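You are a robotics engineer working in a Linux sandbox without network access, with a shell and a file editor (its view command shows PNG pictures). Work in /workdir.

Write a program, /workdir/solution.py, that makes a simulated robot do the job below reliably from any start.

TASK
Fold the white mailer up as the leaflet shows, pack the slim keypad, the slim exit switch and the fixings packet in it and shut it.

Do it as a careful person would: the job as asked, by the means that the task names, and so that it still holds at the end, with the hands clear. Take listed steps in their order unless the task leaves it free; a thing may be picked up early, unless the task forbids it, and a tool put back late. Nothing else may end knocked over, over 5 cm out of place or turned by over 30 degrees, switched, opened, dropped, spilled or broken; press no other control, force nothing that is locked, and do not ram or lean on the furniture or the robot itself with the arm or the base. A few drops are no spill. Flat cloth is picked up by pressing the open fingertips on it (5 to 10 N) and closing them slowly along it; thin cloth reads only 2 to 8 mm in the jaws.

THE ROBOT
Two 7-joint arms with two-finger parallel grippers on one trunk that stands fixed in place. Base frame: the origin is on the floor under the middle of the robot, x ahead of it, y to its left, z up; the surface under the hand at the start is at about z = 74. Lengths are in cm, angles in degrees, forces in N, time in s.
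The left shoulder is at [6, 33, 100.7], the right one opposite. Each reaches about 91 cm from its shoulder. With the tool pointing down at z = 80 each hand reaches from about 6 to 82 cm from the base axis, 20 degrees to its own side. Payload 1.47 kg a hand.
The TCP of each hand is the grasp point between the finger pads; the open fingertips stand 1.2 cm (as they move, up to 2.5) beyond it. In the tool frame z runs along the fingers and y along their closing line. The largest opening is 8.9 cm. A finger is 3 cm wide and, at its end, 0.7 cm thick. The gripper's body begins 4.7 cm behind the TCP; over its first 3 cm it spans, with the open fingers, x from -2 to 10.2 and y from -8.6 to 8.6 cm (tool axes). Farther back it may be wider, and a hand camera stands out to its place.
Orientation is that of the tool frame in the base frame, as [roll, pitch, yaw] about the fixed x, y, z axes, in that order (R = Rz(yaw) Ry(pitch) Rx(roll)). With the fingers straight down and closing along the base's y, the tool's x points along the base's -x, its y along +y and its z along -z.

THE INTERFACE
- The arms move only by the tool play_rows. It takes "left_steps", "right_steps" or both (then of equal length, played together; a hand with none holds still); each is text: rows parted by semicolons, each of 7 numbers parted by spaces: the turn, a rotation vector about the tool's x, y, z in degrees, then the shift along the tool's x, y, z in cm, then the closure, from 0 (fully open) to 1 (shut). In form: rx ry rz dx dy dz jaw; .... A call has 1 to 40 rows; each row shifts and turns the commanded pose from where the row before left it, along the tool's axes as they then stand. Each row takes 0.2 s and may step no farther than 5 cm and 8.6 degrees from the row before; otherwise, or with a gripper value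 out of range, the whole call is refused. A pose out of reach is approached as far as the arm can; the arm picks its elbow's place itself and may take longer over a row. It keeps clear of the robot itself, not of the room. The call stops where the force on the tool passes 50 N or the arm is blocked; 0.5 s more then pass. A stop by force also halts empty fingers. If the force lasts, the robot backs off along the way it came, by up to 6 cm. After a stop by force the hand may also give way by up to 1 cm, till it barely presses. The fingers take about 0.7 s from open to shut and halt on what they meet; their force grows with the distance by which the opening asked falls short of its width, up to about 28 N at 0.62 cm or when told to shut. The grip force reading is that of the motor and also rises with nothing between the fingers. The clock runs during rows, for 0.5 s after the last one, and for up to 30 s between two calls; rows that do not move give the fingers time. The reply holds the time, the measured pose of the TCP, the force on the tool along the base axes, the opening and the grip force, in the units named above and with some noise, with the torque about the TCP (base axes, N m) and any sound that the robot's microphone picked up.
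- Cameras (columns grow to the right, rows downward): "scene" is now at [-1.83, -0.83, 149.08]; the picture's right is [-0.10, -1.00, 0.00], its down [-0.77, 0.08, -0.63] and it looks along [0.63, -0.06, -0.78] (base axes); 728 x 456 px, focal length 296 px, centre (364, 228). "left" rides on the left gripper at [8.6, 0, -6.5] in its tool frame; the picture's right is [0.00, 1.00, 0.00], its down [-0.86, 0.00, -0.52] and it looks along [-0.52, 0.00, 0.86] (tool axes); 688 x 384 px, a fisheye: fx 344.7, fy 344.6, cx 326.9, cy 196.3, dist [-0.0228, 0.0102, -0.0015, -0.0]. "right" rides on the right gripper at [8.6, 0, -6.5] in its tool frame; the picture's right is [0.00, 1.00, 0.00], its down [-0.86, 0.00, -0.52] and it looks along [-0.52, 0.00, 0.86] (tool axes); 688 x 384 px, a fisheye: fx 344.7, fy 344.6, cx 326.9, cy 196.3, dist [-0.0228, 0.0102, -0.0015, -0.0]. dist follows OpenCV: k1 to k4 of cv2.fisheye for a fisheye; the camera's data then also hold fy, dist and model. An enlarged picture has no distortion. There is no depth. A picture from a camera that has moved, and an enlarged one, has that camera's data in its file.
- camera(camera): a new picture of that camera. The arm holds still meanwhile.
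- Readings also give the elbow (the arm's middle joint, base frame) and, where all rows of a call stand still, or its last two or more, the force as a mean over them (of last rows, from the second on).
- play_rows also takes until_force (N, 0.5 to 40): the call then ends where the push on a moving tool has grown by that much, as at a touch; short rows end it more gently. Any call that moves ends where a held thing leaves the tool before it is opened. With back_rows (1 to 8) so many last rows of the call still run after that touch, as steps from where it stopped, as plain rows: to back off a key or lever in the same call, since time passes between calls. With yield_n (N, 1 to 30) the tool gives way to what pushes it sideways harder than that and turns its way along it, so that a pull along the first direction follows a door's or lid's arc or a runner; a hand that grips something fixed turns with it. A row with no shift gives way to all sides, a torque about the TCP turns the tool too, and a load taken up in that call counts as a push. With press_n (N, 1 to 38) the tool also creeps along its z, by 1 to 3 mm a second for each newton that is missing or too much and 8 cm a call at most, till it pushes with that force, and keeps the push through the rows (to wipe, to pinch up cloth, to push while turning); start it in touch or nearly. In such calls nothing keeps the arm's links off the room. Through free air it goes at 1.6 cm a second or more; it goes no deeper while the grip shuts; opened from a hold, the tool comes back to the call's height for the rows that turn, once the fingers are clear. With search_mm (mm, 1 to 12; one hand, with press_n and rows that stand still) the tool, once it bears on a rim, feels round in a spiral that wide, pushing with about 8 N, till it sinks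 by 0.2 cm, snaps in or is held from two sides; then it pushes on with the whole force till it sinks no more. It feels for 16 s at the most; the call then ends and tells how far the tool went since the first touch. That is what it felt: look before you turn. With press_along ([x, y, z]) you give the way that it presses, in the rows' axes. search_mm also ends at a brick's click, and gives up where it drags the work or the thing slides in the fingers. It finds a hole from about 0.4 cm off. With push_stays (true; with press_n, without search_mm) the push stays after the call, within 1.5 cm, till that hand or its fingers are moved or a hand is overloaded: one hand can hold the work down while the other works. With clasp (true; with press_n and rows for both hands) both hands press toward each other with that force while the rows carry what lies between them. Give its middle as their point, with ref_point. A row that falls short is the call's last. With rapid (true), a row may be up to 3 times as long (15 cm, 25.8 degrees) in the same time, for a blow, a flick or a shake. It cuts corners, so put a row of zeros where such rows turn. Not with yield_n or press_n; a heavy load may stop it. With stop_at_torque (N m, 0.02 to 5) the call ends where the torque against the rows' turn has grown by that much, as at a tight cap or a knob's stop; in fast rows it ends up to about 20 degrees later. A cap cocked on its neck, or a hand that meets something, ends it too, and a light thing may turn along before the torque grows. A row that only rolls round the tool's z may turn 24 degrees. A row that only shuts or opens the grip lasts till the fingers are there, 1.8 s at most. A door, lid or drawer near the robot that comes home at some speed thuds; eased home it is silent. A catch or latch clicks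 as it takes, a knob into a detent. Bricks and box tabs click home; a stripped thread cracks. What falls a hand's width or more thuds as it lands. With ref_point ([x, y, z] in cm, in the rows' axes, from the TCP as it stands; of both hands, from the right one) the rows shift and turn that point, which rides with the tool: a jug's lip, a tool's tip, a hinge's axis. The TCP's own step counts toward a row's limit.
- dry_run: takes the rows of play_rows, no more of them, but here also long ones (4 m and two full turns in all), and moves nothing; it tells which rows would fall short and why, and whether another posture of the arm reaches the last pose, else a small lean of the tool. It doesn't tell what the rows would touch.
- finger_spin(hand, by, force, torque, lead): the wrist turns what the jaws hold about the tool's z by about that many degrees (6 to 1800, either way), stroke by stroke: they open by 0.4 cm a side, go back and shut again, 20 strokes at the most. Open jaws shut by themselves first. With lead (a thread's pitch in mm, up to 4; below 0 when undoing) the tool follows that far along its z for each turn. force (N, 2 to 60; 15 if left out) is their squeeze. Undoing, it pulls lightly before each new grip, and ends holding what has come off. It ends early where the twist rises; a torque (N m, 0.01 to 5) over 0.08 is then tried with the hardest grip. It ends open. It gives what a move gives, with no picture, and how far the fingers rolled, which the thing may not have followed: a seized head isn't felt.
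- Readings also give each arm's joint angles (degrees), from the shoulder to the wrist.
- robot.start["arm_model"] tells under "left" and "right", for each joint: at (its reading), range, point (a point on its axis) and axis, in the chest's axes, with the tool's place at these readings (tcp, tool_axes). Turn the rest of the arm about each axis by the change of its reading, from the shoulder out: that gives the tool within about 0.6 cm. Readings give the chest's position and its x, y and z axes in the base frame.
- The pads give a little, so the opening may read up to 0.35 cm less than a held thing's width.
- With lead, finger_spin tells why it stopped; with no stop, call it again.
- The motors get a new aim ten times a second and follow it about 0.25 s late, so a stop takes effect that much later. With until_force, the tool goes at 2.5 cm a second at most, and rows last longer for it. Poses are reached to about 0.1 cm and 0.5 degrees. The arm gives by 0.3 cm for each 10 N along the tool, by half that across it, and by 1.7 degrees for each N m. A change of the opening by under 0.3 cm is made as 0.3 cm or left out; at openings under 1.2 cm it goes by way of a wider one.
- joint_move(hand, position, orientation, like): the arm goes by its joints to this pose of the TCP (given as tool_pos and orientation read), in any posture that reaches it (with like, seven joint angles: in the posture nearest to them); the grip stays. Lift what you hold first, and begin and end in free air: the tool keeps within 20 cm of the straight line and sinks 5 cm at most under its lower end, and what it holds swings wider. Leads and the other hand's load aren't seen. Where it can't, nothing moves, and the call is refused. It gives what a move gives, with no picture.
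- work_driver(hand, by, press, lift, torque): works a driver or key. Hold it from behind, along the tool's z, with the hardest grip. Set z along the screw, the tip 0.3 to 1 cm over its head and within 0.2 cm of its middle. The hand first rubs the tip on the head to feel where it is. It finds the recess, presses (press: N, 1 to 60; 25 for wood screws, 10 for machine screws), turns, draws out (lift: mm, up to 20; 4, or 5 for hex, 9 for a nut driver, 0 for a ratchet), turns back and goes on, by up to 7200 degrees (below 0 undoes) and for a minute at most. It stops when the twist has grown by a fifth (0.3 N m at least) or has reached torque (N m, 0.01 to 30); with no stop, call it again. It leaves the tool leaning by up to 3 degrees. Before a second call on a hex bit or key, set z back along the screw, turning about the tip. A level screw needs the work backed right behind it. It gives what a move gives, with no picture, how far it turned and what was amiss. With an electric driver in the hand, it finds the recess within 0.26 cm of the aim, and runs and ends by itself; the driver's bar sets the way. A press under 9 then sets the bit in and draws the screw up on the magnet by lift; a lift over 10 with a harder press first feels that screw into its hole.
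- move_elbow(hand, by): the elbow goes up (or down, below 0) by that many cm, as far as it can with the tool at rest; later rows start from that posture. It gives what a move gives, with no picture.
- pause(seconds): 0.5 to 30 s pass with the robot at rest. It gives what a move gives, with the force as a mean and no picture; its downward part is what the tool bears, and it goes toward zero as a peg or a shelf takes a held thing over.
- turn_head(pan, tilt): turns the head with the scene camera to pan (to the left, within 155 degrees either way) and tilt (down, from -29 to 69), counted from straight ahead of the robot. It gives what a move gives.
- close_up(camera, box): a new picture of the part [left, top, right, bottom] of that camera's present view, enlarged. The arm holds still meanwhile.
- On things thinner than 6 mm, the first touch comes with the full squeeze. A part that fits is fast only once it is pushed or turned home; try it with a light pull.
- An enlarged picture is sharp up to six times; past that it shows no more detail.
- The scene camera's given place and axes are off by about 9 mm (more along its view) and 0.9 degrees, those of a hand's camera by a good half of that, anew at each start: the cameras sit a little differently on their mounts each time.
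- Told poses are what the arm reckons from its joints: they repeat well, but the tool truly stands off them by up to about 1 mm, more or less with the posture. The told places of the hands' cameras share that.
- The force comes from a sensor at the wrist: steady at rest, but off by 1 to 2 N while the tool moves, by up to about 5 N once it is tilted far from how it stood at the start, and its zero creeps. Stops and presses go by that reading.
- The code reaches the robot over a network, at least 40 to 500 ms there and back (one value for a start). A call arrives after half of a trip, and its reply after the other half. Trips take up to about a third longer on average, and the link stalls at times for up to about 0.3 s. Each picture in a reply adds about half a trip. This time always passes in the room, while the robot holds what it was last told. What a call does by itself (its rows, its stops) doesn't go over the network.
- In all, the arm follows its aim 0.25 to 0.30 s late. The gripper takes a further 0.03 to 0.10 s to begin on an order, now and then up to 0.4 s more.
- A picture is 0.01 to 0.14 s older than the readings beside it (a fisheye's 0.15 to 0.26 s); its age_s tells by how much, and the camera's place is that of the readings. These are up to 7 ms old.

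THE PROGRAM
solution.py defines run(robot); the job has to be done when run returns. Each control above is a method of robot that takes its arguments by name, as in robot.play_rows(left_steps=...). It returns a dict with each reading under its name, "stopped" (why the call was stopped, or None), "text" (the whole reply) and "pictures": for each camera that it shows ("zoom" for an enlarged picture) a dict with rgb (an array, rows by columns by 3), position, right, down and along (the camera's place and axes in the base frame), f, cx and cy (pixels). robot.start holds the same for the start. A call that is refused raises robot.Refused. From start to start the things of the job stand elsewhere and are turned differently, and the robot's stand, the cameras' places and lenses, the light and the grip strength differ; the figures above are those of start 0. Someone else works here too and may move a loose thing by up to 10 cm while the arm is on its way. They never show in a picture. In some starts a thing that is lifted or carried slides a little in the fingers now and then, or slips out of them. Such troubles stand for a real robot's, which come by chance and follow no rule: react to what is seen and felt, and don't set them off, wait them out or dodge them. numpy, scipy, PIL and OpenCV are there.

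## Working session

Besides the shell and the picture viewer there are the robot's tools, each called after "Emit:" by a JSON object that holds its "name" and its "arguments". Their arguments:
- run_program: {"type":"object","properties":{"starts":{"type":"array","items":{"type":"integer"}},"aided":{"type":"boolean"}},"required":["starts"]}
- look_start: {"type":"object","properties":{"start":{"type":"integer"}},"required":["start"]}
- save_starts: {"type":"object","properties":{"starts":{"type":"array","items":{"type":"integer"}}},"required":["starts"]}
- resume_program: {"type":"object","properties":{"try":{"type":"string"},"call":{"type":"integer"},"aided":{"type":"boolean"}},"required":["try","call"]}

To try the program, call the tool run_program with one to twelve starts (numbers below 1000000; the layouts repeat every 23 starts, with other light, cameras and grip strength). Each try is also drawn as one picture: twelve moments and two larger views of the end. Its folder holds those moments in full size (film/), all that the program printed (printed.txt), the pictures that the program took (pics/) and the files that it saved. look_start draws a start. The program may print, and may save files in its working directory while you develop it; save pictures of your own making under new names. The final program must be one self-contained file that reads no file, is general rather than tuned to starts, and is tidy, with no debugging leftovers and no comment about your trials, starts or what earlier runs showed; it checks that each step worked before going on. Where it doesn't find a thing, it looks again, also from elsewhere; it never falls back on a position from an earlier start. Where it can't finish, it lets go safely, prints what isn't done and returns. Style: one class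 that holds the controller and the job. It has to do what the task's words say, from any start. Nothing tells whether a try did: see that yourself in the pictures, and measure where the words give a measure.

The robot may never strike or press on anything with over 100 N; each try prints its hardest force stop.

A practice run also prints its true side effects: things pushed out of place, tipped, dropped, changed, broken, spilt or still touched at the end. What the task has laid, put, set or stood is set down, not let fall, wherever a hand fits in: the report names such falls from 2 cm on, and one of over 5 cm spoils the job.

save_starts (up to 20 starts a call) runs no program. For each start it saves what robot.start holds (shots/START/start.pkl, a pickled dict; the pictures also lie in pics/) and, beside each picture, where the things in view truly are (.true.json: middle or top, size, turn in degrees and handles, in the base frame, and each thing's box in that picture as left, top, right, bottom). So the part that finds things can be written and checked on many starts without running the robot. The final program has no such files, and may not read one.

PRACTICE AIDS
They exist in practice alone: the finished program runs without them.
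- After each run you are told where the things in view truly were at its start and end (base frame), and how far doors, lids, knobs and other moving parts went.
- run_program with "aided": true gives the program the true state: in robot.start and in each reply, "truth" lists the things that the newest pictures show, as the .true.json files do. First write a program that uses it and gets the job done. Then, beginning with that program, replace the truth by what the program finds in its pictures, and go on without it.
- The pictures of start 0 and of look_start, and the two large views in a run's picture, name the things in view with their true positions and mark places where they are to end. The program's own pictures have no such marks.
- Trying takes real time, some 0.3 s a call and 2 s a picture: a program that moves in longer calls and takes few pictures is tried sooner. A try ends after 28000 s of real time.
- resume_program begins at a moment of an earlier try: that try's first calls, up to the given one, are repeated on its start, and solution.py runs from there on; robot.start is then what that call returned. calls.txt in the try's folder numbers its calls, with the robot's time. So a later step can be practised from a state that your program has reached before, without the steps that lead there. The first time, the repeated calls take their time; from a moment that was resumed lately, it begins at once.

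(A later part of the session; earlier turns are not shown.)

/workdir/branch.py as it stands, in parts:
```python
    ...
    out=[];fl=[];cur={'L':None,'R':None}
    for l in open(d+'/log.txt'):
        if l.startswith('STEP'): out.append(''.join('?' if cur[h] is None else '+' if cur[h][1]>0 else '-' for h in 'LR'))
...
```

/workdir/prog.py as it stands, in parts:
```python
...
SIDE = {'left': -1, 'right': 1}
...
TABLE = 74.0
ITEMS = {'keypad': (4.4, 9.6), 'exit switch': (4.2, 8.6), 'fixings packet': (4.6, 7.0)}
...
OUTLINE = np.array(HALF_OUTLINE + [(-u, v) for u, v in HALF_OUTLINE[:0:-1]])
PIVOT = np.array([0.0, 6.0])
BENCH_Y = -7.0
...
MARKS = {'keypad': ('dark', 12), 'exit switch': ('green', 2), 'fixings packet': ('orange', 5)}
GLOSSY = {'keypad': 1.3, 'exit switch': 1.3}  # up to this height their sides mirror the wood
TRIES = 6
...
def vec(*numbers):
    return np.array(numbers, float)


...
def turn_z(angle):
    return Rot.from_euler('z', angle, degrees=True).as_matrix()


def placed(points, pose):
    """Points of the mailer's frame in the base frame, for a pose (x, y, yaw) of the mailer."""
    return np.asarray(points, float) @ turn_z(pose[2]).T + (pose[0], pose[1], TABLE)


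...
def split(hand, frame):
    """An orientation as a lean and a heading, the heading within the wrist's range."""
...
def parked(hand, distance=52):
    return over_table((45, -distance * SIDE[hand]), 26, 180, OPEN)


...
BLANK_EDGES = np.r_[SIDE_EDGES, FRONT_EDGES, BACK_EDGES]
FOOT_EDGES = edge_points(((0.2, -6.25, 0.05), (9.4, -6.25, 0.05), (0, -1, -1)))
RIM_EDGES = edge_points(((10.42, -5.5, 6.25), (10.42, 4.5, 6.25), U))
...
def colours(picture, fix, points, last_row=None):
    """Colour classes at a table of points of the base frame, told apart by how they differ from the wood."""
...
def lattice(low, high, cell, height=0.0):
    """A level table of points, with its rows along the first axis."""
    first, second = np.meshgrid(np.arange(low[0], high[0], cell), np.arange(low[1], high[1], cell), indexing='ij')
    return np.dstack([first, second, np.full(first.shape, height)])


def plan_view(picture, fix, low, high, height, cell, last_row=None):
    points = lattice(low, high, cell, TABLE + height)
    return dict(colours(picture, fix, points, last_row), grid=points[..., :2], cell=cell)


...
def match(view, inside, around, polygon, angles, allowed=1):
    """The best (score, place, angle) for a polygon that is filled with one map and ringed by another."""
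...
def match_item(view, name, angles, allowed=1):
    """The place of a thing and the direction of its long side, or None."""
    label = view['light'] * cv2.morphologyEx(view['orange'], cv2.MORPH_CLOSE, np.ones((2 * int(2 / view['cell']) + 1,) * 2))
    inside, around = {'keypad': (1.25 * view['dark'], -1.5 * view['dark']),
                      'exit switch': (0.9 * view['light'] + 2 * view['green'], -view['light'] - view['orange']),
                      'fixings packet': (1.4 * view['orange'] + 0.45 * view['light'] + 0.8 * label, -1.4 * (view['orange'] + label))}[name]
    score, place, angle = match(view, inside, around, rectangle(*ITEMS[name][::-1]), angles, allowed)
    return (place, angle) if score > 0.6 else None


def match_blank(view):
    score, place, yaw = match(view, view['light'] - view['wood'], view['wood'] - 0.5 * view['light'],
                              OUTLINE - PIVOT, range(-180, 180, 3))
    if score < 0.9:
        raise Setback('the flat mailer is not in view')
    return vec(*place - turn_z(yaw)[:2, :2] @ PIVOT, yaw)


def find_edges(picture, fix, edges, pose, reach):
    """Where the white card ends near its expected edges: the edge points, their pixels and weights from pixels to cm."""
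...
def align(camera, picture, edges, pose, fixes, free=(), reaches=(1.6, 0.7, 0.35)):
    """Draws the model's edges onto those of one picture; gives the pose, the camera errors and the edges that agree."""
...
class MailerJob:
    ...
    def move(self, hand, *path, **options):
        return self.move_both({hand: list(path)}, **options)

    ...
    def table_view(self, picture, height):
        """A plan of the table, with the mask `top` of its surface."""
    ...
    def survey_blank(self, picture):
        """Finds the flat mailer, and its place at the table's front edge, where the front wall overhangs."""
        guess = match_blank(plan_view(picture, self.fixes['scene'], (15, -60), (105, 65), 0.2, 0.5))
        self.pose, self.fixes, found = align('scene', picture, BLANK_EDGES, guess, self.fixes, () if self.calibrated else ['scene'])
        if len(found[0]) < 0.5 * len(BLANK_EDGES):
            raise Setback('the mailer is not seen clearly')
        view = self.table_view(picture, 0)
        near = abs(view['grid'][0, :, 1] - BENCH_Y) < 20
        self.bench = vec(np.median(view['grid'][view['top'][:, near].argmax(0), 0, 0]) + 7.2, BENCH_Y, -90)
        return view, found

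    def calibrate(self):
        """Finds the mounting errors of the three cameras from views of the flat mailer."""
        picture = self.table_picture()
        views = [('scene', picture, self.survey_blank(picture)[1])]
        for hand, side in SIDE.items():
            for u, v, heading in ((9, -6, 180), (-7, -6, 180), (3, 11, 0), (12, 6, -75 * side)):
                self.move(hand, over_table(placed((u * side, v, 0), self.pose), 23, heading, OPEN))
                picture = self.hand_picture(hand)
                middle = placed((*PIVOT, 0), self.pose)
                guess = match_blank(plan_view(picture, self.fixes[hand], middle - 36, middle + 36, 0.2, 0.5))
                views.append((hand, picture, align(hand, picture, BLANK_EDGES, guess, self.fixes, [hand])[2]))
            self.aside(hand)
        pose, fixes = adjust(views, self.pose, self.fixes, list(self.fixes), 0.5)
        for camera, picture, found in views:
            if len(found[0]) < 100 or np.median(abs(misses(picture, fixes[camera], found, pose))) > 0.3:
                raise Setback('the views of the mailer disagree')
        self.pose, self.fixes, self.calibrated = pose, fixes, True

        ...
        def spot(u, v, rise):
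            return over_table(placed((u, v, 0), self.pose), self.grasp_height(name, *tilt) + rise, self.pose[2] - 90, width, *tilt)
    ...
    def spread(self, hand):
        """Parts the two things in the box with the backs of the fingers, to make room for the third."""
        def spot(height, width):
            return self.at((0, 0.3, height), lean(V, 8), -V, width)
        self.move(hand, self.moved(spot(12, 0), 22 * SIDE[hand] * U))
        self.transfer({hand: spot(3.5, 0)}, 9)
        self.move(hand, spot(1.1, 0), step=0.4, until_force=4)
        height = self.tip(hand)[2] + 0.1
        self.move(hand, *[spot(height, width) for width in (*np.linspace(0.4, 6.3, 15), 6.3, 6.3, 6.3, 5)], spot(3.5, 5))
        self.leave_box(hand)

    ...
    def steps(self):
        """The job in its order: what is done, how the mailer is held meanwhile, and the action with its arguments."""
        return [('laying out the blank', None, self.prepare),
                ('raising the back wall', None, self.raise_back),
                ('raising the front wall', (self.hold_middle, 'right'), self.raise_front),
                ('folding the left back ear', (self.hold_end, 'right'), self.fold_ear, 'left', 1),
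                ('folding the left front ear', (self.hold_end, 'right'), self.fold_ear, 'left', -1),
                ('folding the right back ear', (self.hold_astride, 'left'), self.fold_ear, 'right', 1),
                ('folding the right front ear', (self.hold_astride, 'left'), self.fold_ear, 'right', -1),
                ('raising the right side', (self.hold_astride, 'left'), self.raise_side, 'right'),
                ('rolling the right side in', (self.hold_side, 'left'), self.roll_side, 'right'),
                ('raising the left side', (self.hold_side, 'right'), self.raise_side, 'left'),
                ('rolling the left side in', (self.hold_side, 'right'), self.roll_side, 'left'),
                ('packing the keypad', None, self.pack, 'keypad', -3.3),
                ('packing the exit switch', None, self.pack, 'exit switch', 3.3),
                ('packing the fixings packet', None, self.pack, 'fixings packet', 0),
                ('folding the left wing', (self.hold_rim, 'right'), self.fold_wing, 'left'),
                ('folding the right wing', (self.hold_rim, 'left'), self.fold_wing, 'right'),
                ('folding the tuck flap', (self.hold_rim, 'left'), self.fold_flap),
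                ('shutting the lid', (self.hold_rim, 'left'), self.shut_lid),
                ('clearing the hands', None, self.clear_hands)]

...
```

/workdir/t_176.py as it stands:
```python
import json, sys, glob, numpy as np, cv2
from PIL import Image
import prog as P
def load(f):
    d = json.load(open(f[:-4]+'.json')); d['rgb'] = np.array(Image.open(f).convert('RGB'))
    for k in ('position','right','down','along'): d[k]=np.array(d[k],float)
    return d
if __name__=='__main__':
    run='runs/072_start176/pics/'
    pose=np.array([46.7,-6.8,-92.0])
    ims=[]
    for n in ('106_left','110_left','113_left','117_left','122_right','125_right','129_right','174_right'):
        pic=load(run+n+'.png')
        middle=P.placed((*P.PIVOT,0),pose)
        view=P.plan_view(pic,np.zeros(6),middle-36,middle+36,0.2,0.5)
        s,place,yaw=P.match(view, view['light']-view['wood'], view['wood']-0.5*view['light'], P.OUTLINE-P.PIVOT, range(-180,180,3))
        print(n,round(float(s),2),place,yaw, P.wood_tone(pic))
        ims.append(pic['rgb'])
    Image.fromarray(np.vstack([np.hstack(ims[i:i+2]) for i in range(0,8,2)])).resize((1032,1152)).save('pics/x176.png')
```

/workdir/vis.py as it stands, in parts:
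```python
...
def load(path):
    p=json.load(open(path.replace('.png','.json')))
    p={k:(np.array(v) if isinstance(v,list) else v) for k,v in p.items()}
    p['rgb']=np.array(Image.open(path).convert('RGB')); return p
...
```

```bash
cd /workdir && ls runs/*/pics.pkl | wc -l && ls runs/*/pics.pkl | cut -c6-8 | uniq -c | tr '\n' ' ' && python - <<'E'
import pickle
P=pickle.load(open('/workdir/runs/073_start112/pics.pkl','rb'))
print([(n,w) for n,w,*_ in P])
E
```

```text
96
      1 039       1 040       1 041       4 042       6 043       1 045       1 046       1 047       1 048       1 049       1 050       6 051       1 052       1 053       1 054       1 055       1 056       1 057       6 058       1 059       1 060       1 061       9 062       1 063       9 064       1 065       9 066       9 067       3 069       6 070       6 071       1 073       1 074       1 075 [(6, 'table_picture/zoom:473'), (8, 'table_picture/zoom:473'), (11, 'pick/hand_picture:477'), (21, 'table_picture/zoom:473'), (23, 'table_picture/zoom:473'), (32, 'table_picture/zoom:473'), (34, 'table_picture/zoom:473'), (43, 'table_picture/zoom:473'), (45, 'table_picture/zoom:473'), (47, 'table_picture/zoom:473'), (50, 'calibrate/hand_picture:477'), (53, 'calibrate/hand_picture:477'), (56, 'calibrate/hand_picture:477'), (59, 'calibrate/hand_picture:477'), (63, 'calibrate/hand_picture:477'), (66, 'calibrate/hand_picture:477'), (69, 'calibrate/hand_picture:477'), (72, 'calibrate/hand_picture:477'), (75, 'table_picture/zoom:473'), (77, 'table_picture/zoom:473'), (85, 'mailer_picture/zoom:473'), (89, 'mailer_picture/zoom:473'), (112, 'mailer_picture/zoom:473'), (116, 'mailer_picture/zoom:473'), (127, 'mailer_picture/zoom:473'), (131, 'mailer_picture/zoom:473'), (140, 'mailer_picture/zoom:473'), (141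, 'mailer_picture/zoom:473'), (145, 'mailer_picture/zoom:473'), (150, 'mailer_picture/zoom:473'), (160, 'mailer_picture/zoom:473'), (171, 'mailer_picture/zoom:473'), (177, 'mailer_picture/zoom:473'), (187, 'mailer_picture/zoom:473'), (197, 'mailer_picture/zoom:473'), (211, 'mailer_picture/zoom:473'), (219, 'mailer_picture/zoom:473'), (237, 'mailer_picture/zoom:473'), (243, 'mailer_picture/zoom:473'), (257, 'mailer_picture/zoom:473'), (259, 'mailer_picture/zoom:473'), (278, 'mailer_picture/zoom:473'), (281, 'mailer_picture/zoom:473'), (283, 'table_picture/zoom:473'), (286, 'pick/hand_picture:477'), (292, 'mailer_picture/zoom:473'), (294, 'offset_in_hand/hand_picture:477'), (296, 'mailer_picture/zoom:473'), (302, 'mailer_picture/zoom:473'), (304, 'mailer_picture/zoom:473'), (306, 'table_picture/zoom:473'), (309, 'pick/hand_picture:477'), (315, 'mailer_picture/zoom:473'), (317, 'offset_in_hand/hand_picture:477'), (319, 'mailer_picture/zoom:473'), (325, 'mailer_picture/zoom:473'), (327, 'mailer_picture/zoom:473'), (334, 'table_picture/zoom:473'), (337, 'pick/hand_picture:477'), (343, 'mailer_picture/zoom:473'), (345, 'offset_in_hand/hand_picture:477'), (347, 'mailer_picture/zoom:473'), (353, 'mailer_picture/zoom:473'), (355, 'mailer_picture/zoom:473'), (361, 'mailer_picture/zoom:473'), (367, 'mailer_picture/zoom:473'), (369, 'mailer_picture/zoom:473'), (377, 'mailer_picture/zoom:473'), (383, 'mailer_picture/zoom:473'), (391, 'mailer_picture/zoom:473'), (406, 'zoom:473'), (407, 'zoom:473')]
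```

```bash
cd /workdir && cat > audit.py <<'E'
import pickle,glob,re,sys,collections,numpy as np,cv2
import prog as P
from prog import *
R=collections.defaultdict(list)
for d in sorted(glob.glob('runs/06[4-9]*')+glob.glob('runs/07[0-3]*')):
    try: pics=pickle.load(open(d+'/pics.pkl','rb')); L=open(d+'/log.txt').read().split('\n')
    except FileNotFoundError: continue
    steps=[(l[5:].split(' @')[0],int(l.split('@')[1])) for l in L if l.startswith('STEP')]
    if len(steps)<19 : continue
    tag=d[5:]
    def of(name):
        k=[i for i,s in enumerate(steps) if name in s[0]][0]
        return [p for p in pics if steps[k][1]<p[0]<=steps[k+1][1]]
    lay=of('laying'); tab=[p for p in lay if 'table_picture' in p[1]]
    for n,w,pic,tp,pose,fx,ed in (tab[0],tab[-1]):
        v=plan_view(pic,fx['scene'],(15,-60),(105,65),0.2,0.5)
        s,place,yaw=match(v,v['light']-v['wood'],v['wood']-0.5*v['light'],OUTLINE-PIVOT,range(-180,180,3))
        R['blank scene'].append((s,tag))
        g=vec(*place-turn_z(yaw)[:2,:2]@PIVOT,yaw)
        R['blank edges share'].append((len(align('scene',pic,BLANK_EDGES,g,fx,['scene'])[2][0])/len(BLANK_EDGES),tag))
    for i,(n,w,pic,tp,pose,fx,ed) in enumerate([p for p in lay if 'calibrate' in p[1]][:8]):
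        hand='left' if i<4 else 'right'; m=placed((*PIVOT,0),pose)
        v=plan_view(pic,fx[hand],m-36,m+36,0.2,0.5)
        s,place,yaw=match(v,v['light']-v['wood'],v['wood']-0.5*v['light'],OUTLINE-PIVOT,pose[2]+np.arange(-9,10,3))
        R['blank hand %d'%(i%4)].append((s,tag))
        g=vec(*place-turn_z(yaw)[:2,:2]@PIVOT,yaw)
        R['hand edges %d'%(i%4)].append((len(align(hand,pic,BLANK_EDGES,g,fx,[hand])[2][0]),tag))
    n,w,pic,tp,pose,fx,ed=of('front wall')[-1]
    R['foot'].append((len(find_edges(pic,fx['scene'],FOOT_EDGES,pose,0.45)[0])/len(FOOT_EDGES),tag))
    for hand in SIDE:
        n,w,pic,tp,pose,fx,ed=of('rolling the '+hand)[-1]; rim=RIM_EDGES[RIM_EDGES[:,0]@U*SIDE[hand]>0]
        R['rim '+hand].append((len(find_edges(pic,fx['scene'],rim,pose,0.45)[0])/len(rim),tag))
    for name in ITEMS:
        ps=of('packing the '+name)
        for key,(n,w,pic,tp,pose,fx,ed) in (('before',ps[0]),('after',ps[-1])):
            c=colours(pic,fx['scene'],placed(lattice((-9,-3),(9,6),0.2,1.9),pose))
            R['packed %s %s (%g)'%(name,key,MARKS[name][1])].append((c[MARKS[name][0]].sum()*0.04,tag))
    for l in L:
        if 'WOOD' in l: R['wood '+re.sub(r':\d+','',l.split()[1])].append((float(l.split()[2]),tag))
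for k,v in sorted(R.items()):
    v=sorted(v); print('%-46s n=%3d min %.2f (%s) 2nd %.2f med %.2f max %.2f (%s)'%(k,len(v),v[0][0],v[0][1],v[min(1,len(v)-1)][0],v[len(v)//2][0],v[-1][0],v[-1][1]))
E
time python audit.py
```

```text
blank edges share                              n= 74 min 0.96 (067_start68) 2nd 0.99 med 1.00 max 1.00 (071_start94)
blank hand 0                                   n= 74 min 1.18 (066_start34) 2nd 1.23 med 1.40 max 1.53 (071_start94)
blank hand 1                                   n= 74 min 1.16 (066_start34) 2nd 1.23 med 1.41 max 1.52 (071_start94)
blank hand 2                                   n= 74 min 0.92 (064_start58) 2nd 1.00 med 1.14 max 1.25 (067_start71)
blank hand 3                                   n= 74 min 1.16 (066_start34) 2nd 1.19 med 1.42 max 1.54 (067_start69)
blank scene                                    n= 74 min 1.35 (071_start94) 2nd 1.42 med 1.63 max 1.90 (067_start71)
foot                                           n= 37 min 1.00 (064_start47) 2nd 1.00 med 1.00 max 1.00 (073_start112)
hand edges 0                                   n= 74 min 182.00 (066_start44) 2nd 187.00 med 220.00 max 241.00 (067_start70)
hand edges 1                                   n= 74 min 190.00 (066_start44) 2nd 194.00 med 223.00 max 243.00 (067_start65)
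hand edges 2                                   n= 74 min 102.00 (070_start130) 2nd 103.00 med 121.00 max 146.00 (067_start70)
hand edges 3                                   n= 74 min 103.00 (064_start61) 2nd 165.00 med 202.00 max 251.00 (067_start70)
packed exit switch after (2)                   n= 37 min 4.56 (064_start58) 2nd 4.76 med 4.92 max 5.16 (064_start47)
packed exit switch before (2)                  n= 37 min 0.00 (064_start47) 2nd 0.00 med 0.00 max 0.00 (073_start112)
packed fixings packet after (5)                n= 37 min 12.00 (071_start76) 2nd 12.72 med 14.88 max 16.56 (067_start49)
packed fixings packet before (5)               n= 37 min 0.00 (064_start47) 2nd 0.00 med 0.00 max 0.00 (073_start112)
packed keypad after (12)                       n= 37 min 24.72 (064_start58) 2nd 25.24 med 30.64 max 33.40 (071_start94)
packed keypad before (12)                      n= 37 min 0.24 (067_start71) 2nd 0.32 med 0.76 max 2.12 (070_start130)
rim left                                       n= 37 min 1.00 (064_start47) 2nd 1.00 med 1.00 max 1.00 (073_start112)
rim right                                      n= 37 min 0.96 (066_start52) 2nd 1.00 med 1.00 max 1.00 (073_start112)
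wood fold_wing                                 n= 74 min 1.00 (064_start47) 2nd 1.00 med 1.00 max 1.00 (073_start112)
wood raise_side                                n= 74 min 1.00 (064_start47) 2nd 1.00 med 1.00 max 1.00 (073_start112)
real	1m23.584s
user	1m14.581s
sys	0m2.658s
```

```bash
cd /workdir && python - <<'E'
s=open('prog.py').read()
def rep(a,b):
    global s
    assert s.count(a)==1,(s.count(a),a); s=s.replace(a,b)
rep("""def match_blank(view):
    score, place, yaw = match(view, view['light'] - view['wood'], view['wood'] - 0.5 * view['light'],
                              OUTLINE - PIVOT, range(-180, 180, 3))
    if score < 0.9:
""","""def match_blank(view, yaws=range(-180, 180, 3), least=0.9):
    score, place, yaw = match(view, view['light'] - view['wood'], view['wood'] - 0.5 * view['light'], OUTLINE - PIVOT, yaws)
    if score < least:
""")
rep("""        \"\"\"Finds the mounting errors of the three cameras from views of the flat mailer.\"\"\"
""","""        \"\"\"Finds the mounting errors of the three cameras from views of the flat mailer, of which a hand may see only a part.\"\"\"
""")
rep("""                guess = match_blank(plan_view(picture, self.fixes[hand], middle - 36, middle + 36, 0.2, 0.5))
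""","""                view = plan_view(picture, self.fixes[hand], middle - 36, middle + 36, 0.2, 0.5)
                guess = match_blank(view, self.pose[2] + np.arange(-9, 10, 3), 0.5)
""")
rep("if len(found[0]) < 100 or","if len(found[0]) < 50 or")
rep("self.move(hand, spot(1.1, 0), step=0.4, until_force=4)","self.move(hand, spot(1.1, 0), step=0.15, until_force=4)")
open('prog.py','w').write(s)
E
cp prog.py solution.py
cat > audit2.py <<'E'
import pickle,glob,re,sys,collections,numpy as np,cv2
import prog as P
from prog import *
R=collections.defaultdict(list)
last={}
m0=P.match
def spy(*a,**k):
    r=m0(*a,**k); last['s']=r[0]; return r
P.match=spy
class J(MailerJob):
    def __init__(s,fx): s.fixes=fx
for d in sorted(glob.glob('runs/06[4-9]*')+glob.glob('runs/07[0-3]*')):
    try: pics=pickle.load(open(d+'/pics.pkl','rb')); L=open(d+'/log.txt').read().split('\n')
    except FileNotFoundError: continue
    steps=[(l[5:].split(' @')[0],int(l.split('@')[1])) for l in L if l.startswith('STEP')]
    if len(steps)<19 : continue
    tag=d[5:]
    def of(name):
        k=[i for i,s in enumerate(steps) if name in s[0]][0]
        return [p for p in pics if steps[k][1]<p[0]<=steps[k+1][1]]
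    lay=of('laying'); tab=[p for p in lay if 'table_picture' in p[1]]
    n,w,pic,tp,pose,fx,ed=tab[-1]
    v=J(fx).table_view(pic,0.8)
    for name in ITEMS:
        match_item(v,name,range(0,180,6),cv2.erode(v['top'],np.ones((5,5)))); R['scene '+name].append((last['s'],tag))
    cal=[p for p in lay if 'calibrate' in p[1]][-8:]
    for i,(n,w,p,_,_,_,_) in enumerate(cal):
        hand='left' if i<4 else 'right'
        f=align(hand,p,BLANK_EDGES,cal[0][4],fx,[hand])[2]
    for name in ITEMS:
        ps=of('packing the '+name)
        tb=[p for p in ps if 'table_picture' in p[1]][0]; n,w,pic,tp,pose,fx,ed=tb
        v=J(fx).table_view(pic,0.8); seen=match_item(v,name,range(0,180,6),cv2.erode(v['top'],np.ones((5,5)))); R['scene late '+name].append((last['s'],tag))
        if not seen: continue
        hand='left' if seen[0][1]>BENCH_Y+5 else 'right'
        pic=[p for p in ps if p[1].startswith('pick')][0][2]
        v=plan_view(pic,fx[hand],seen[0]-16,seen[0]+16,0.8,0.14,last_row=262)
        match_item(v,name,range(0,180,6)); R['hand '+name].append((last['s'],tag))
    for l in L:
        if 'INHAND seen' in l: R['inhand'].append((float(l.split()[-1]),tag))
for k,v in sorted(R.items()):
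    v=sorted(v); print('%-26s n=%3d min %.2f (%s) 2nd %.2f (%s) 3rd %.2f med %.2f max %.2f (%s)'%(k,len(v),v[0][0],v[0][1],v[1][0],v[1][1],v[2][0],v[len(v)//2][0],v[-1][0],v[-1][1]))
E
time python audit2.py
```

```text
hand exit switch           n= 37 min 1.09 (070_start128) 2nd 1.10 (067_start67) 3rd 1.10 med 1.11 max 1.14 (071_start76)
hand fixings packet        n= 37 min 0.99 (067_start49) 2nd 0.99 (064_start63) 3rd 0.99 med 1.05 max 1.16 (064_start48)
hand keypad                n= 37 min 0.75 (067_start70) 2nd 0.78 (067_start49) 3rd 0.80 med 0.97 max 1.01 (067_start64)
inhand                     n=113 min -0.70 (067_start64) 2nd -0.60 (066_start34) 3rd -0.60 med -0.25 max 0.95 (064_start63)
scene exit switch          n= 37 min 0.98 (073_start112) 2nd 1.01 (070_start128) 3rd 1.01 med 1.04 max 1.09 (066_start52)
scene fixings packet       n= 37 min 0.99 (071_start151) 2nd 1.01 (067_start65) 3rd 1.01 med 1.08 max 1.23 (071_start94)
scene keypad               n= 37 min 0.62 (067_start71) 2nd 0.64 (066_start34) 3rd 0.64 med 0.76 max 0.87 (066_start50)
scene late exit switch     n= 37 min 1.00 (073_start112) 2nd 1.01 (066_start51) 3rd 1.01 med 1.05 max 1.09 (064_start47)
scene late fixings packet  n= 37 min 1.01 (066_start61) 2nd 1.03 (067_start65) 3rd 1.03 med 1.07 max 1.22 (071_start94)
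scene late keypad          n= 37 min 0.62 (066_start34) 2nd 0.65 (067_start71) 3rd 0.65 med 0.74 max 0.86 (066_start50)
real	2m4.167s
user	1m52.386s
sys	0m2.297s
```

```bash
cd /workdir && cat > audit3.py <<'E'
import pickle,glob,re,sys,collections,numpy as np,cv2
import prog as P
from prog import *
R=collections.defaultdict(list)
last={}
m0=P.match
def spy(*a,**k):
    r=m0(*a,**k); last['s']=r[0]; last['p']=r[1]; return r
P.match=spy
class J(MailerJob):
    def __init__(s,fx): s.fixes=fx
for d in sorted(glob.glob('runs/06[2-9]*')+glob.glob('runs/07[0-3]*')):
    try: pics=pickle.load(open(d+'/pics.pkl','rb'))
    except FileNotFoundError: continue
    tab=[p for p in pics if 'table_picture' in p[1]]
    if len(tab)<6: continue
    tag=d[5:]
    for n,w,pic,tp,pose,fx,ed in (tab[0],tab[-3]):
        v=J(fx).table_view(pic,0.8); al=cv2.erode(v['top'],np.ones((5,5))); eye=vec(*pic['position'])
        for hand in SIDE:
            sight=parked(hand)[0]-eye
            al*=np.linalg.norm(eye[:2]+sight[:2]*(TABLE-eye[2])/sight[2]-v['grid'],axis=-1)>15
        for name in ITEMS:
            match_item(v,name,range(0,180,12 if name!='keypad' else 6),al); R[name+' best'].append((last['s'],tag,last['p']))
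            match_item(v,name,range(0,180,12),al*(np.linalg.norm(v['grid']-last['p'],axis=-1)>9)); R[name+' next'].append((last['s'],tag,last['p']))
for k,v in sorted(R.items()):
    v=sorted(v,key=lambda t:t[0]); f=lambda t:'%.2f %s %s'%(t[0],t[1],np.round(t[2]))
    print(k,len(v),'low',[f(t) for t in v[:4]],'med %.2f'%v[len(v)//2][0],'high',[f(t) for t in v[-4:]])
E
time python audit3.py
```

```text
exit switch best 102 low ['0.70 066_start50 [103. -38.]', '0.70 064_start48 [103. -18.]', '0.70 064_start55 [103. -18.]', '0.71 064_start60 [103. -38.]'] med 1.03 high ['1.08 062_start36 [ 59. -40.]', '1.09 070_start73 [ 53. -44.]', '1.10 062_start30 [ 56. -41.]', '1.11 064_start47 [ 43. -51.]']
exit switch next 102 low ['0.38 064_start47 [88. 22.]', '0.38 069_start105 [50. 15.]', '0.39 062_start44 [89. 32.]', '0.39 066_start44 [89. 32.]'] med 0.59 high ['0.74 071_start94 [103. -18.]', '0.74 062_start45 [103. -28.]', '0.74 064_start58 [103. -23.]', '0.74 071_start76 [103. -23.]']
fixings packet best 102 low ['0.67 064_start60 [46. -5.]', '0.72 062_start41 [ 71. -23.]', '0.74 067_start64 [ 68. -25.]', '0.77 066_start53 [ 72. -18.]'] med 1.02 high ['1.18 064_start48 [ 52. -33.]', '1.18 067_start68 [ 55. -47.]', '1.20 066_start44 [ 58. -40.]', '1.23 071_start94 [ 53. -40.]']
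fixings packet next 102 low ['0.45 062_start30 [38. -5.]', '0.45 062_start30 [ 41. -13.]', '0.45 062_start31 [49.  4.]', '0.45 062_start31 [41. -9.]'] med 0.45 high ['0.45 071_start94 [42. 22.]', '0.45 071_start94 [ 41. -14.]', '0.45 073_start112 [41. -5.]', '0.45 073_start112 [ 41. -14.]']
keypad best 102 low ['0.54 062_start41 [45. -4.]', '0.54 062_start43 [44. -4.]', '0.55 062_start38 [70. 34.]', '0.58 062_start38 [71. 34.]'] med 0.75 high ['0.88 066_start44 [74. 42.]', '0.89 064_start47 [68. 34.]', '0.89 066_start50 [44. -3.]', '0.90 066_start50 [67. 34.]']
keypad next 102 low ['0.13 062_start38 [ 40. -59.]', '0.13 062_start34 [ 75. -64.]', '0.13 066_start34 [ 75. -64.]', '0.14 064_start55 [ 37. -52.]'] med 0.19 high ['0.31 071_start76 [55. 78.]', '0.49 064_start48 [86. 78.]', '0.52 064_start51 [ 59. -14.]', '0.59 064_start60 [ 43. -12.]']
real	2m24.781s
user	2m13.737s
sys	0m2.714s
```

```bash
cd /workdir && cat > audit4.py <<'E'
import pickle,glob,re,sys,collections,numpy as np,cv2
import prog as P
from prog import *
from t_176 import load
R=collections.defaultdict(list)
last={}
m0=P.match
def spy(*a,**k):
    r=m0(*a,**k); last['s']=r[0]; last['p']=r[1]; return r
P.match=spy
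class J(MailerJob):
    def __init__(s,fx): s.fixes=fx
for d in sorted(glob.glob('runs/06[2-9]*')+glob.glob('runs/07[0-3]*')):
    z=sorted(glob.glob(d+'/pics/00*_zoom.png')+glob.glob(d+'/pics/01*_zoom.png'))
    if not z: continue
    pic=load(z[0]); tag=d[5:]; fx={'scene':np.zeros(6)}
    v=J(fx).table_view(pic,0.8); al=cv2.erode(v['top'],np.ones((5,5))); eye=vec(*pic['position'])
    for hand in SIDE:
        sight=parked(hand)[0]-eye
        al*=np.linalg.norm(eye[:2]+sight[:2]*(TABLE-eye[2])/sight[2]-v['grid'],axis=-1)>15
    for name in ITEMS:
        match_item(v,name,range(0,180,6),al); R[name].append((last['s'],tag,last['p']))
for k,v in sorted(R.items()):
    v=sorted(v,key=lambda t:t[0]); f=lambda t:'%.2f %s %s'%(t[0],t[1],np.round(t[2]))
    print(k,len(v),'low',[f(t) for t in v[:6]],'med %.2f'%v[len(v)//2][0])
E
time python audit4.py
```

```text
exit switch 75 low ['0.87 068_start100 [ 73. -20.]', '0.89 062_start31 [ 75. -22.]', '0.92 071_start77 [ 76. -20.]', '0.97 064_start48 [ 81. -15.]', '0.99 067_start64 [ 57. -21.]', '1.00 067_start71 [ 80. -13.]'] med 1.04
fixings packet 75 low ['0.75 062_start41 [ 71. -23.]', '0.77 067_start64 [ 69. -25.]', '0.77 071_start75 [ 76. -33.]', '0.78 062_start43 [ 72. -21.]', '0.78 067_start66 [ 71. -22.]', '0.78 064_start60 [ 88. -20.]'] med 0.99
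keypad 75 low ['0.55 062_start38 [70. 34.]', '0.59 070_start74 [51. 29.]', '0.63 066_start34 [65. 29.]', '0.64 062_start34 [65. 29.]', '0.65 066_start51 [51. 29.]', '0.65 071_start153 [72. 36.]'] med 0.76
real	1m29.694s
user	1m23.725s
sys	0m0.705s
```

```bash
cd /workdir && python - <<'E'
s=open('prog.py').read()
def rep(a,b):
    global s
    assert s.count(a)==1,(s.count(a),a); s=s.replace(a,b)
rep("""GLOSSY =""","""LEAST_SCORE = {'keypad': 0.45, 'exit switch': 0.78, 'fixings packet': 0.6}
GLOSSY =""")
rep("if score > 0.6 else None","if score > LEAST_SCORE[name] else None")
open('prog.py','w').write(s)
E
cp prog.py prog_v8.py; cp prog.py solution.py; diff prog_v7.py prog.py; python -c "import solution"; python - <<'E'
import sys; sys.path.insert(0,'/workdir')
from t_176 import *
pose=np.array([46.7,-6.8,-92.0])
for n in ('113_left','129_right','174_right'):
    pic=load('/workdir/runs/072_start176/pics/'+n+'.png'); m=P.placed((*P.PIVOT,0),pose)
    g=P.match_blank(P.plan_view(pic,np.zeros(6),m-36,m+36,0.2,0.5),pose[2]+np.arange(-9,10,3),0.5)
    h=n.split('_')[1]; r=P.align(h,pic,P.BLANK_EDGES,g,{h:np.zeros(6)},[h]); print(n,g.round(1),r[0].round(1),len(r[2][0]))
E
```

```text
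31a32
> LEAST_SCORE = {'keypad': 0.45, 'exit switch': 0.78, 'fixings packet': 0.6}
237c238
<     return (place, angle) if score > 0.6 else None
---
>     return (place, angle) if score > LEAST_SCORE[name] else None
240,243c241,243
< def match_blank(view):
<     score, place, yaw = match(view, view['light'] - view['wood'], view['wood'] - 0.5 * view['light'],
<                               OUTLINE - PIVOT, range(-180, 180, 3))
<     if score < 0.9:
---
> def match_blank(view, yaws=range(-180, 180, 3), least=0.9):
>     score, place, yaw = match(view, view['light'] - view['wood'], view['wood'] - 0.5 * view['light'], OUTLINE - PIVOT, yaws)
>     if score < least:
527c527
<         """Finds the mounting errors of the three cameras from views of the flat mailer."""
---
>         """Finds the mounting errors of the three cameras from views of the flat mailer, of which a hand may see only a part."""
535c535,536
<                 guess = match_blank(plan_view(picture, self.fixes[hand], middle - 36, middle + 36, 0.2, 0.5))
---
>                 view = plan_view(picture, self.fixes[hand], middle - 36, middle + 36, 0.2, 0.5)
>                 guess = match_blank(view, self.pose[2] + np.arange(-9, 10, 3), 0.5)
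540c541
<             if len(found[0]) < 100 or np.median(abs(misses(picture, fixes[camera], found, pose))) > 0.3:
---
>             if len(found[0]) < 50 or np.median(abs(misses(picture, fixes[camera], found, pose))) > 0.3:
720c721
<         self.move(hand, spot(1.1, 0), step=0.4, until_force=4)
---
>         self.move(hand, spot(1.1, 0), step=0.15, until_force=4)
113_left [ 46.2  -6.3 -92. ] [ 46.9  -6.6 -92.1] 114
129_right [ 47.2  -6.3 -92. ] [ 47.7  -6.9 -91.8] 94
174_right [ 47.2  -6.3 -92. ] [ 47.7  -6.8 -91.8] 113
```

Emit:
{"name": "run_program", "arguments": {"starts": [176,193,194,195,196,197,198,199,200,201,202,203]}}

```text
start 176: the program ran to its end; ended at 1050 s after 432 calls; force stops 0; side effects: none; picture: runs/076_start176/film.png
truly, at the start (base frame, cm): white mailer middle [56.8, -1.1, 74.1], turned -119.0 degrees; slim keypad middle [69.3, 35.6, 74.8], turned 148.0 degrees; white mailer inside top [57.2, -1.3, 74.3], turned -119.0 degrees; slim exit switch middle [68.1, -32.3, 74.8], turned 52.0 degrees; fixings packet middle [54.1, -36.7, 74.8], turned 67.0 degrees; white mailer right inner wall middle [47.2, -18.8, 74.1], turned to 0.0 degrees (shut 90.0, open 0.0); white mailer right wall top middle [48.8, -15.9, 74.1], turned to 0.0 degrees (shut 90.0, open 0.0); white mailer right outer wall middle [50.4, -12.9, 74.1], turned to 0.0 degrees (shut 90.0, open 0.0); white mailer right front ear middle [42.8, -8.0, 74.1], turned to -0.0 degrees (shut 90.0, open 0.0); white mailer left front ear middle [55.0, 14.4, 74.1], turned to -0.0 degrees (shut 90.0, open 0.0); white mailer right back ear middle [58.7, -16.7, 74.1], turned to 0.0 degrees (shut 90.0, open 0.0); white mailer front wall middle [48.8, 3.3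, 74.1], turned to 0.0 degrees (shut 90.0, open 0.0); white mailer left outer wall middle [63.3, 10.6, 74.1], turned to 0.0 degrees (shut 90.0, open 0.0); white mailer left wall top middle [64.9, 13.6, 74.1], turned to 0.0 degrees (shut 90.0, open 0.0); white mailer right lid wing middle [67.4, -20.0, 74.1], turned to 0.0 degrees (shut 90.0, open 0.0); white mailer left inner wall middle [66.5, 16.5, 74.1], turned to 0.0 degrees (shut 90.0, open 0.0)
truly, at the end (base frame, cm): white mailer middle [48.9, -6.8, 74.1], turned -93.0 degrees; slim keypad middle [49.9, -0.5, 75.1], turned 86.0 degrees; white mailer right wall top middle [48.4, -16.8, 80.2], turned to 92.6 degrees (shut 90.0, open 0.0); white mailer right lid wing middle [48.4, -16.1, 77.8], turned to 89.0 degrees (shut 90.0, open 0.0); white mailer right outer wall middle [48.3, -17.2, 77.2], turned to 89.6 degrees (shut 90.0, open 0.0); white mailer right inner wall middle [48.4, -16.5, 77.2], turned to 86.7 degrees (shut 90.0, open 0.0); white mailer right back ear middle [51.7, -17.0, 77.0], turned to 89.6 degrees (shut 90.0, open 0.0); white mailer lid middle [49.0, -6.8, 80.0], turned to 90.8 degrees (shut 90.0, open 0.0); white mailer left wall top middle [49.5, 3.2, 80.2], turned to 92.8 degrees (shut 90.0, open 0.0); white mailer front wall middle [42.8, -6.5, 77.2], turned to 89.1 degrees (shut 90.0, open 0.0); white mailer tuck flap middle [43.1, -6.5, 77.1], turned to 88.8 degrees (shut 90.0, open 0.0); white mailer left outer wall middle [49.6, 3.5, 77.2], turned to 89.6 degrees (shut 90.0, open 0.0); white mailer back wall middle [55.0, -7.2, 77.2], turned to 91.2 degrees (shut 90.0, open 0.0); white mailer left lid wing middle [49.5, 2.4, 77.8], turned to 89.0 degrees (shut 90.0, open 0.0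); white mailer left inner wall middle [49.5, 2.8, 77.2], turned to 86.5 degrees (shut 90.0, open 0.0)
truly, parts that move: white mailer right inner wall turns from 90 (shut) to 0 (open) degrees: 0 at the start, 0 to 106.4 on the way, 86.7 at the end; white mailer right wall top turns from 90 (shut) to 0 (open) degrees: 0 at the start, 0 to 99 on the way, 92.6 at the end; white mailer right outer wall turns from 90 (shut) to 0 (open) degrees: 0 at the start, 0 to 90.5 on the way, 89.6 at the end; white mailer right front ear turns from 90 (shut) to 0 (open) degrees: -0 at the start, -0 to 145.2 on the way, 89.5 at the end; white mailer left front ear turns from 90 (shut) to 0 (open) degrees: -0 at the start, -0 to 148.3 on the way, 89.5 at the end; white mailer right back ear turns from 90 (shut) to 0 (open) degrees: 0 at the start, -1.2 to 141.4 on the way, 89.6 at the end; white mailer front wall turns from 90 (shut) to 0 (open) degrees: 0 at the start, 0 to 130.6 on the way, 89.1 at the end; white mailer left outer wall turns from 90 (shut) to 0 (open) degrees: 0 at the start, -2.4 to 90.4 on the way, 89.6 at the end
The mailer is folded, packed and shut.

start 193: the program ran to its end; ended at 1179 s after 514 calls; force stops 0; side effects: none; picture: runs/076_start193/film.png
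truly, at the start (base frame, cm): white mailer middle [61.6, 8.0, 74.1], turned 36.0 degrees; slim keypad middle [57.2, 53.3, 74.8], turned 21.0 degrees; white mailer inside top [61.4, 8.4, 74.3], turned 36.0 degrees; slim exit switch middle [56.5, -31.0, 74.8], turned -2.0 degrees; fixings packet middle [59.2, -14.6, 74.8], turned -76.0 degrees; white mailer left inner wall middle [45.4, -3.8, 74.1], turned to 0.0 degrees (shut 90.0, open 0.0); white mailer left wall top middle [48.0, -1.9, 74.1], turned to 0.0 degrees (shut 90.0, open 0.0); white mailer left outer wall middle [50.8, 0.1, 74.1], turned to 0.0 degrees (shut 90.0, open 0.0); white mailer left front ear middle [56.7, -6.8, 74.1], turned to -0.0 degrees (shut 90.0, open 0.0); white mailer left back ear middle [46.0, 7.8, 74.1], turned to 0.0 degrees (shut 90.0, open 0.0); white mailer tuck flap middle [45.7, 29.8, 74.1], turned to -0.0 degrees (shut 90.0, open 0.0); white mailer left lid wing middle [41.5, 16.1, 74.1], turned to 0.0 degrees (shut 90.0, open 0.0); white mailer lid middle [50.8, 22.8, 74.1], turned to -0.0 degrees (shut 90.0, open 0.0); white mailer front wall middle [67.0, 0.6, 74.1], turned to 0.0 degrees (shut 90.0, open 0.0); white mailer back wall middle [56.2, 15.5, 74.1], turned to -0.0 degrees (shut 90.0, open 0.0); white mailer right lid wing middle [60.0, 29.6, 74.1], turned to 0.0 degrees (shut 90.0, open 0.0)
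truly, at the end (base frame, cm): white mailer middle [44.4, -7.9, 74.1], turned -90.0 degrees; slim keypad middle [44.8, -1.9, 75.1], turned -90.0 degrees; white mailer inside top [44.8, -7.9, 74.3], turned -90.0 degrees; fixings packet middle [44.7, -8.1, 75.1], turned 90.0 degrees; white mailer right wall top middle [44.4, -17.9, 80.2], turned to 91.4 degrees (shut 90.0, open 0.0); white mailer right lid wing middle [44.4, -17.1, 77.8], turned to 89.0 degrees (shut 90.0, open 0.0); white mailer right outer wall middle [44.4, -18.2, 77.2], turned to 89.6 degrees (shut 90.0, open 0.0); white mailer right inner wall middle [44.4, -17.5, 77.2], turned to 88.0 degrees (shut 90.0, open 0.0); white mailer right back ear middle [47.8, -17.9, 77.0], turned to 89.6 degrees (shut 90.0, open 0.0); white mailer lid middle [44.4, -7.9, 80.0], turned to 90.8 degrees (shut 90.0, open 0.0); white mailer left wall top middle [44.3, 2.1, 80.2], turned to 92.2 degrees (shut 90.0, open 0.0); white mailer front wall middle [38.2, -7.9, 77.2], turned to 89.2 degrees (shut 90.0, open 0.0); white mailer tuck flap middle [38.5, -7.9, 77.1], turned to 88.8 degrees (shut 90.0, open 0.0); white mailer left outer wall middle [44.3, 2.5, 77.2], turned to 89.6 degrees (shut 90.0, open 0.0); white mailer back wall middle [50.5, -7.9, 77.2], turned to 91.2 degrees (shut 90.0, open 0.0); white mailer left lid wing middle [44.3, 1.3, 77.8], turned to 89.0 degrees (shut 90.0, open 0.0)
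truly, parts that move: white mailer left inner wall turns from 90 (shut) to 0 (open) degrees: 0 at the start, 0 to 100.4 on the way, 87.1 at the end; white mailer left wall top turns from 90 (shut) to 0 (open) degrees: 0 at the start, -0.2 to 99.4 on the way, 92.2 at the end; white mailer left outer wall turns from 90 (shut) to 0 (open) degrees: 0 at the start, -2.4 to 90.5 on the way, 89.6 at the end; white mailer left front ear turns from 90 (shut) to 0 (open) degrees: -0 at the start, -0 to 144.4 on the way, 89.5 at the end; white mailer left back ear turns from 90 (shut) to 0 (open) degrees: 0 at the start, -3.8 to 143.5 on the way, 89.6 at the end; white mailer tuck flap turns from 90 (shut) to 0 (open) degrees: -0 at the start, -55.2 to 139.4 on the way, 88.8 at the end; white mailer left lid wing turns from 90 (shut) to 0 (open) degrees: 0 at the start, 0 to 152.3 on the way, 89 at the end; white mailer lid turns from 90 (shut) to 0 (open) degrees: -0 at the start, -56.3 to 91 on the way, 90.8 at the end
Setback in packing the keypad: the thing has slipped from the fingers.
Setback in packing the keypad: the thing has slipped from the fingers.
Setback in packing the keypad: the keypad is not in the fingers.
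The mailer is folded, packed and shut.

start 194: the program ran to its end; ended at 1063 s after 431 calls; force stops 0; side effects: none; picture: runs/076_start194/film.png
truly, at the start (base frame, cm): white mailer middle [56.0, 2.5, 74.1], turned -88.0 degrees; slim keypad middle [68.2, 25.1, 74.8], turned 137.0 degrees; white mailer inside top [56.4, 2.5, 74.3], turned -88.0 degrees; slim exit switch middle [44.8, -36.2, 74.8], turned 122.0 degrees; fixings packet middle [76.1, -25.8, 74.8], turned 82.0 degrees; white mailer left front ear middle [46.4, 14.9, 74.1], turned to -0.0 degrees (shut 90.0, open 0.0); white mailer left outer wall middle [55.4, 15.9, 74.1], turned to 0.0 degrees (shut 90.0, open 0.0); white mailer left wall top middle [55.3, 19.3, 74.1], turned to 0.0 degrees (shut 90.0, open 0.0); white mailer left inner wall middle [55.2, 22.6, 74.1], turned to 0.0 degrees (shut 90.0, open 0.0); white mailer front wall middle [46.8, 2.1, 74.1], turned to 0.0 degrees (shut 90.0, open 0.0); white mailer left back ear middle [64.5, 15.6, 74.1], turned to 0.0 degrees (shut 90.0, open 0.0); white mailer back wall middle [65.2, 2.9, 74.1], turned to -0.0 degrees (shut 90.0, open 0.0); white mailer right front ear middle [47.4, -10.6, 74.1], turned to -0.0 degrees (shut 90.0, open 0.0); white mailer left lid wing middle [73.9, 14.7, 74.1], turned to 0.0 degrees (shut 90.0, open 0.0); white mailer right outer wall middle [56.5, -10.9, 74.1], turned to 0.0 degrees (shut 90.0, open 0.0); white mailer lid middle [74.2, 3.2, 74.1], turned to -0.0 degrees (shut 90.0, open 0.0)
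truly, at the end (base frame, cm): white mailer middle [44.6, -6.9, 74.1], turned -92.0 degrees; slim keypad middle [45.1, -1.4, 75.1], turned 88.0 degrees; fixings packet middle [45.0, -7.1, 75.1], turned 88.0 degrees; white mailer right wall top middle [44.3, -16.9, 80.2], turned to 91.9 degrees (shut 90.0, open 0.0); white mailer right lid wing middle [44.3, -16.2, 77.8], turned to 89.0 degrees (shut 90.0, open 0.0); white mailer right outer wall middle [44.3, -17.3, 77.2], turned to 89.6 degrees (shut 90.0, open 0.0); white mailer right inner wall middle [44.3, -16.6, 77.2], turned to 87.4 degrees (shut 90.0, open 0.0); white mailer right back ear middle [47.6, -17.0, 77.0], turned to 89.6 degrees (shut 90.0, open 0.0); white mailer lid middle [44.7, -6.9, 80.1], turned to 90.5 degrees (shut 90.0, open 0.0); white mailer left wall top middle [45.0, 3.1, 80.2], turned to 93.3 degrees (shut 90.0, open 0.0); white mailer tuck flap middle [38.8, -6.7, 77.2], turned to 89.1 degrees (shut 90.0, open 0.0); white mailer front wall middle [38.5, -6.7, 77.2], turned to 89.1 degrees (shut 90.0, open 0.0); white mailer left outer wall middle [45.0, 3.4, 77.2], turned to 89.6 degrees (shut 90.0, open 0.0); white mailer back wall middle [50.7, -7.1, 77.2], turned to 91.2 degrees (shut 90.0, open 0.0); white mailer left lid wing middle [45.0, 2.3, 77.8], turned to 89.0 degrees (shut 90.0, open 0.0); white mailer left inner wall middle [45.0, 2.7, 77.2], turned to 86.1 degrees (shut 90.0, open 0.0)
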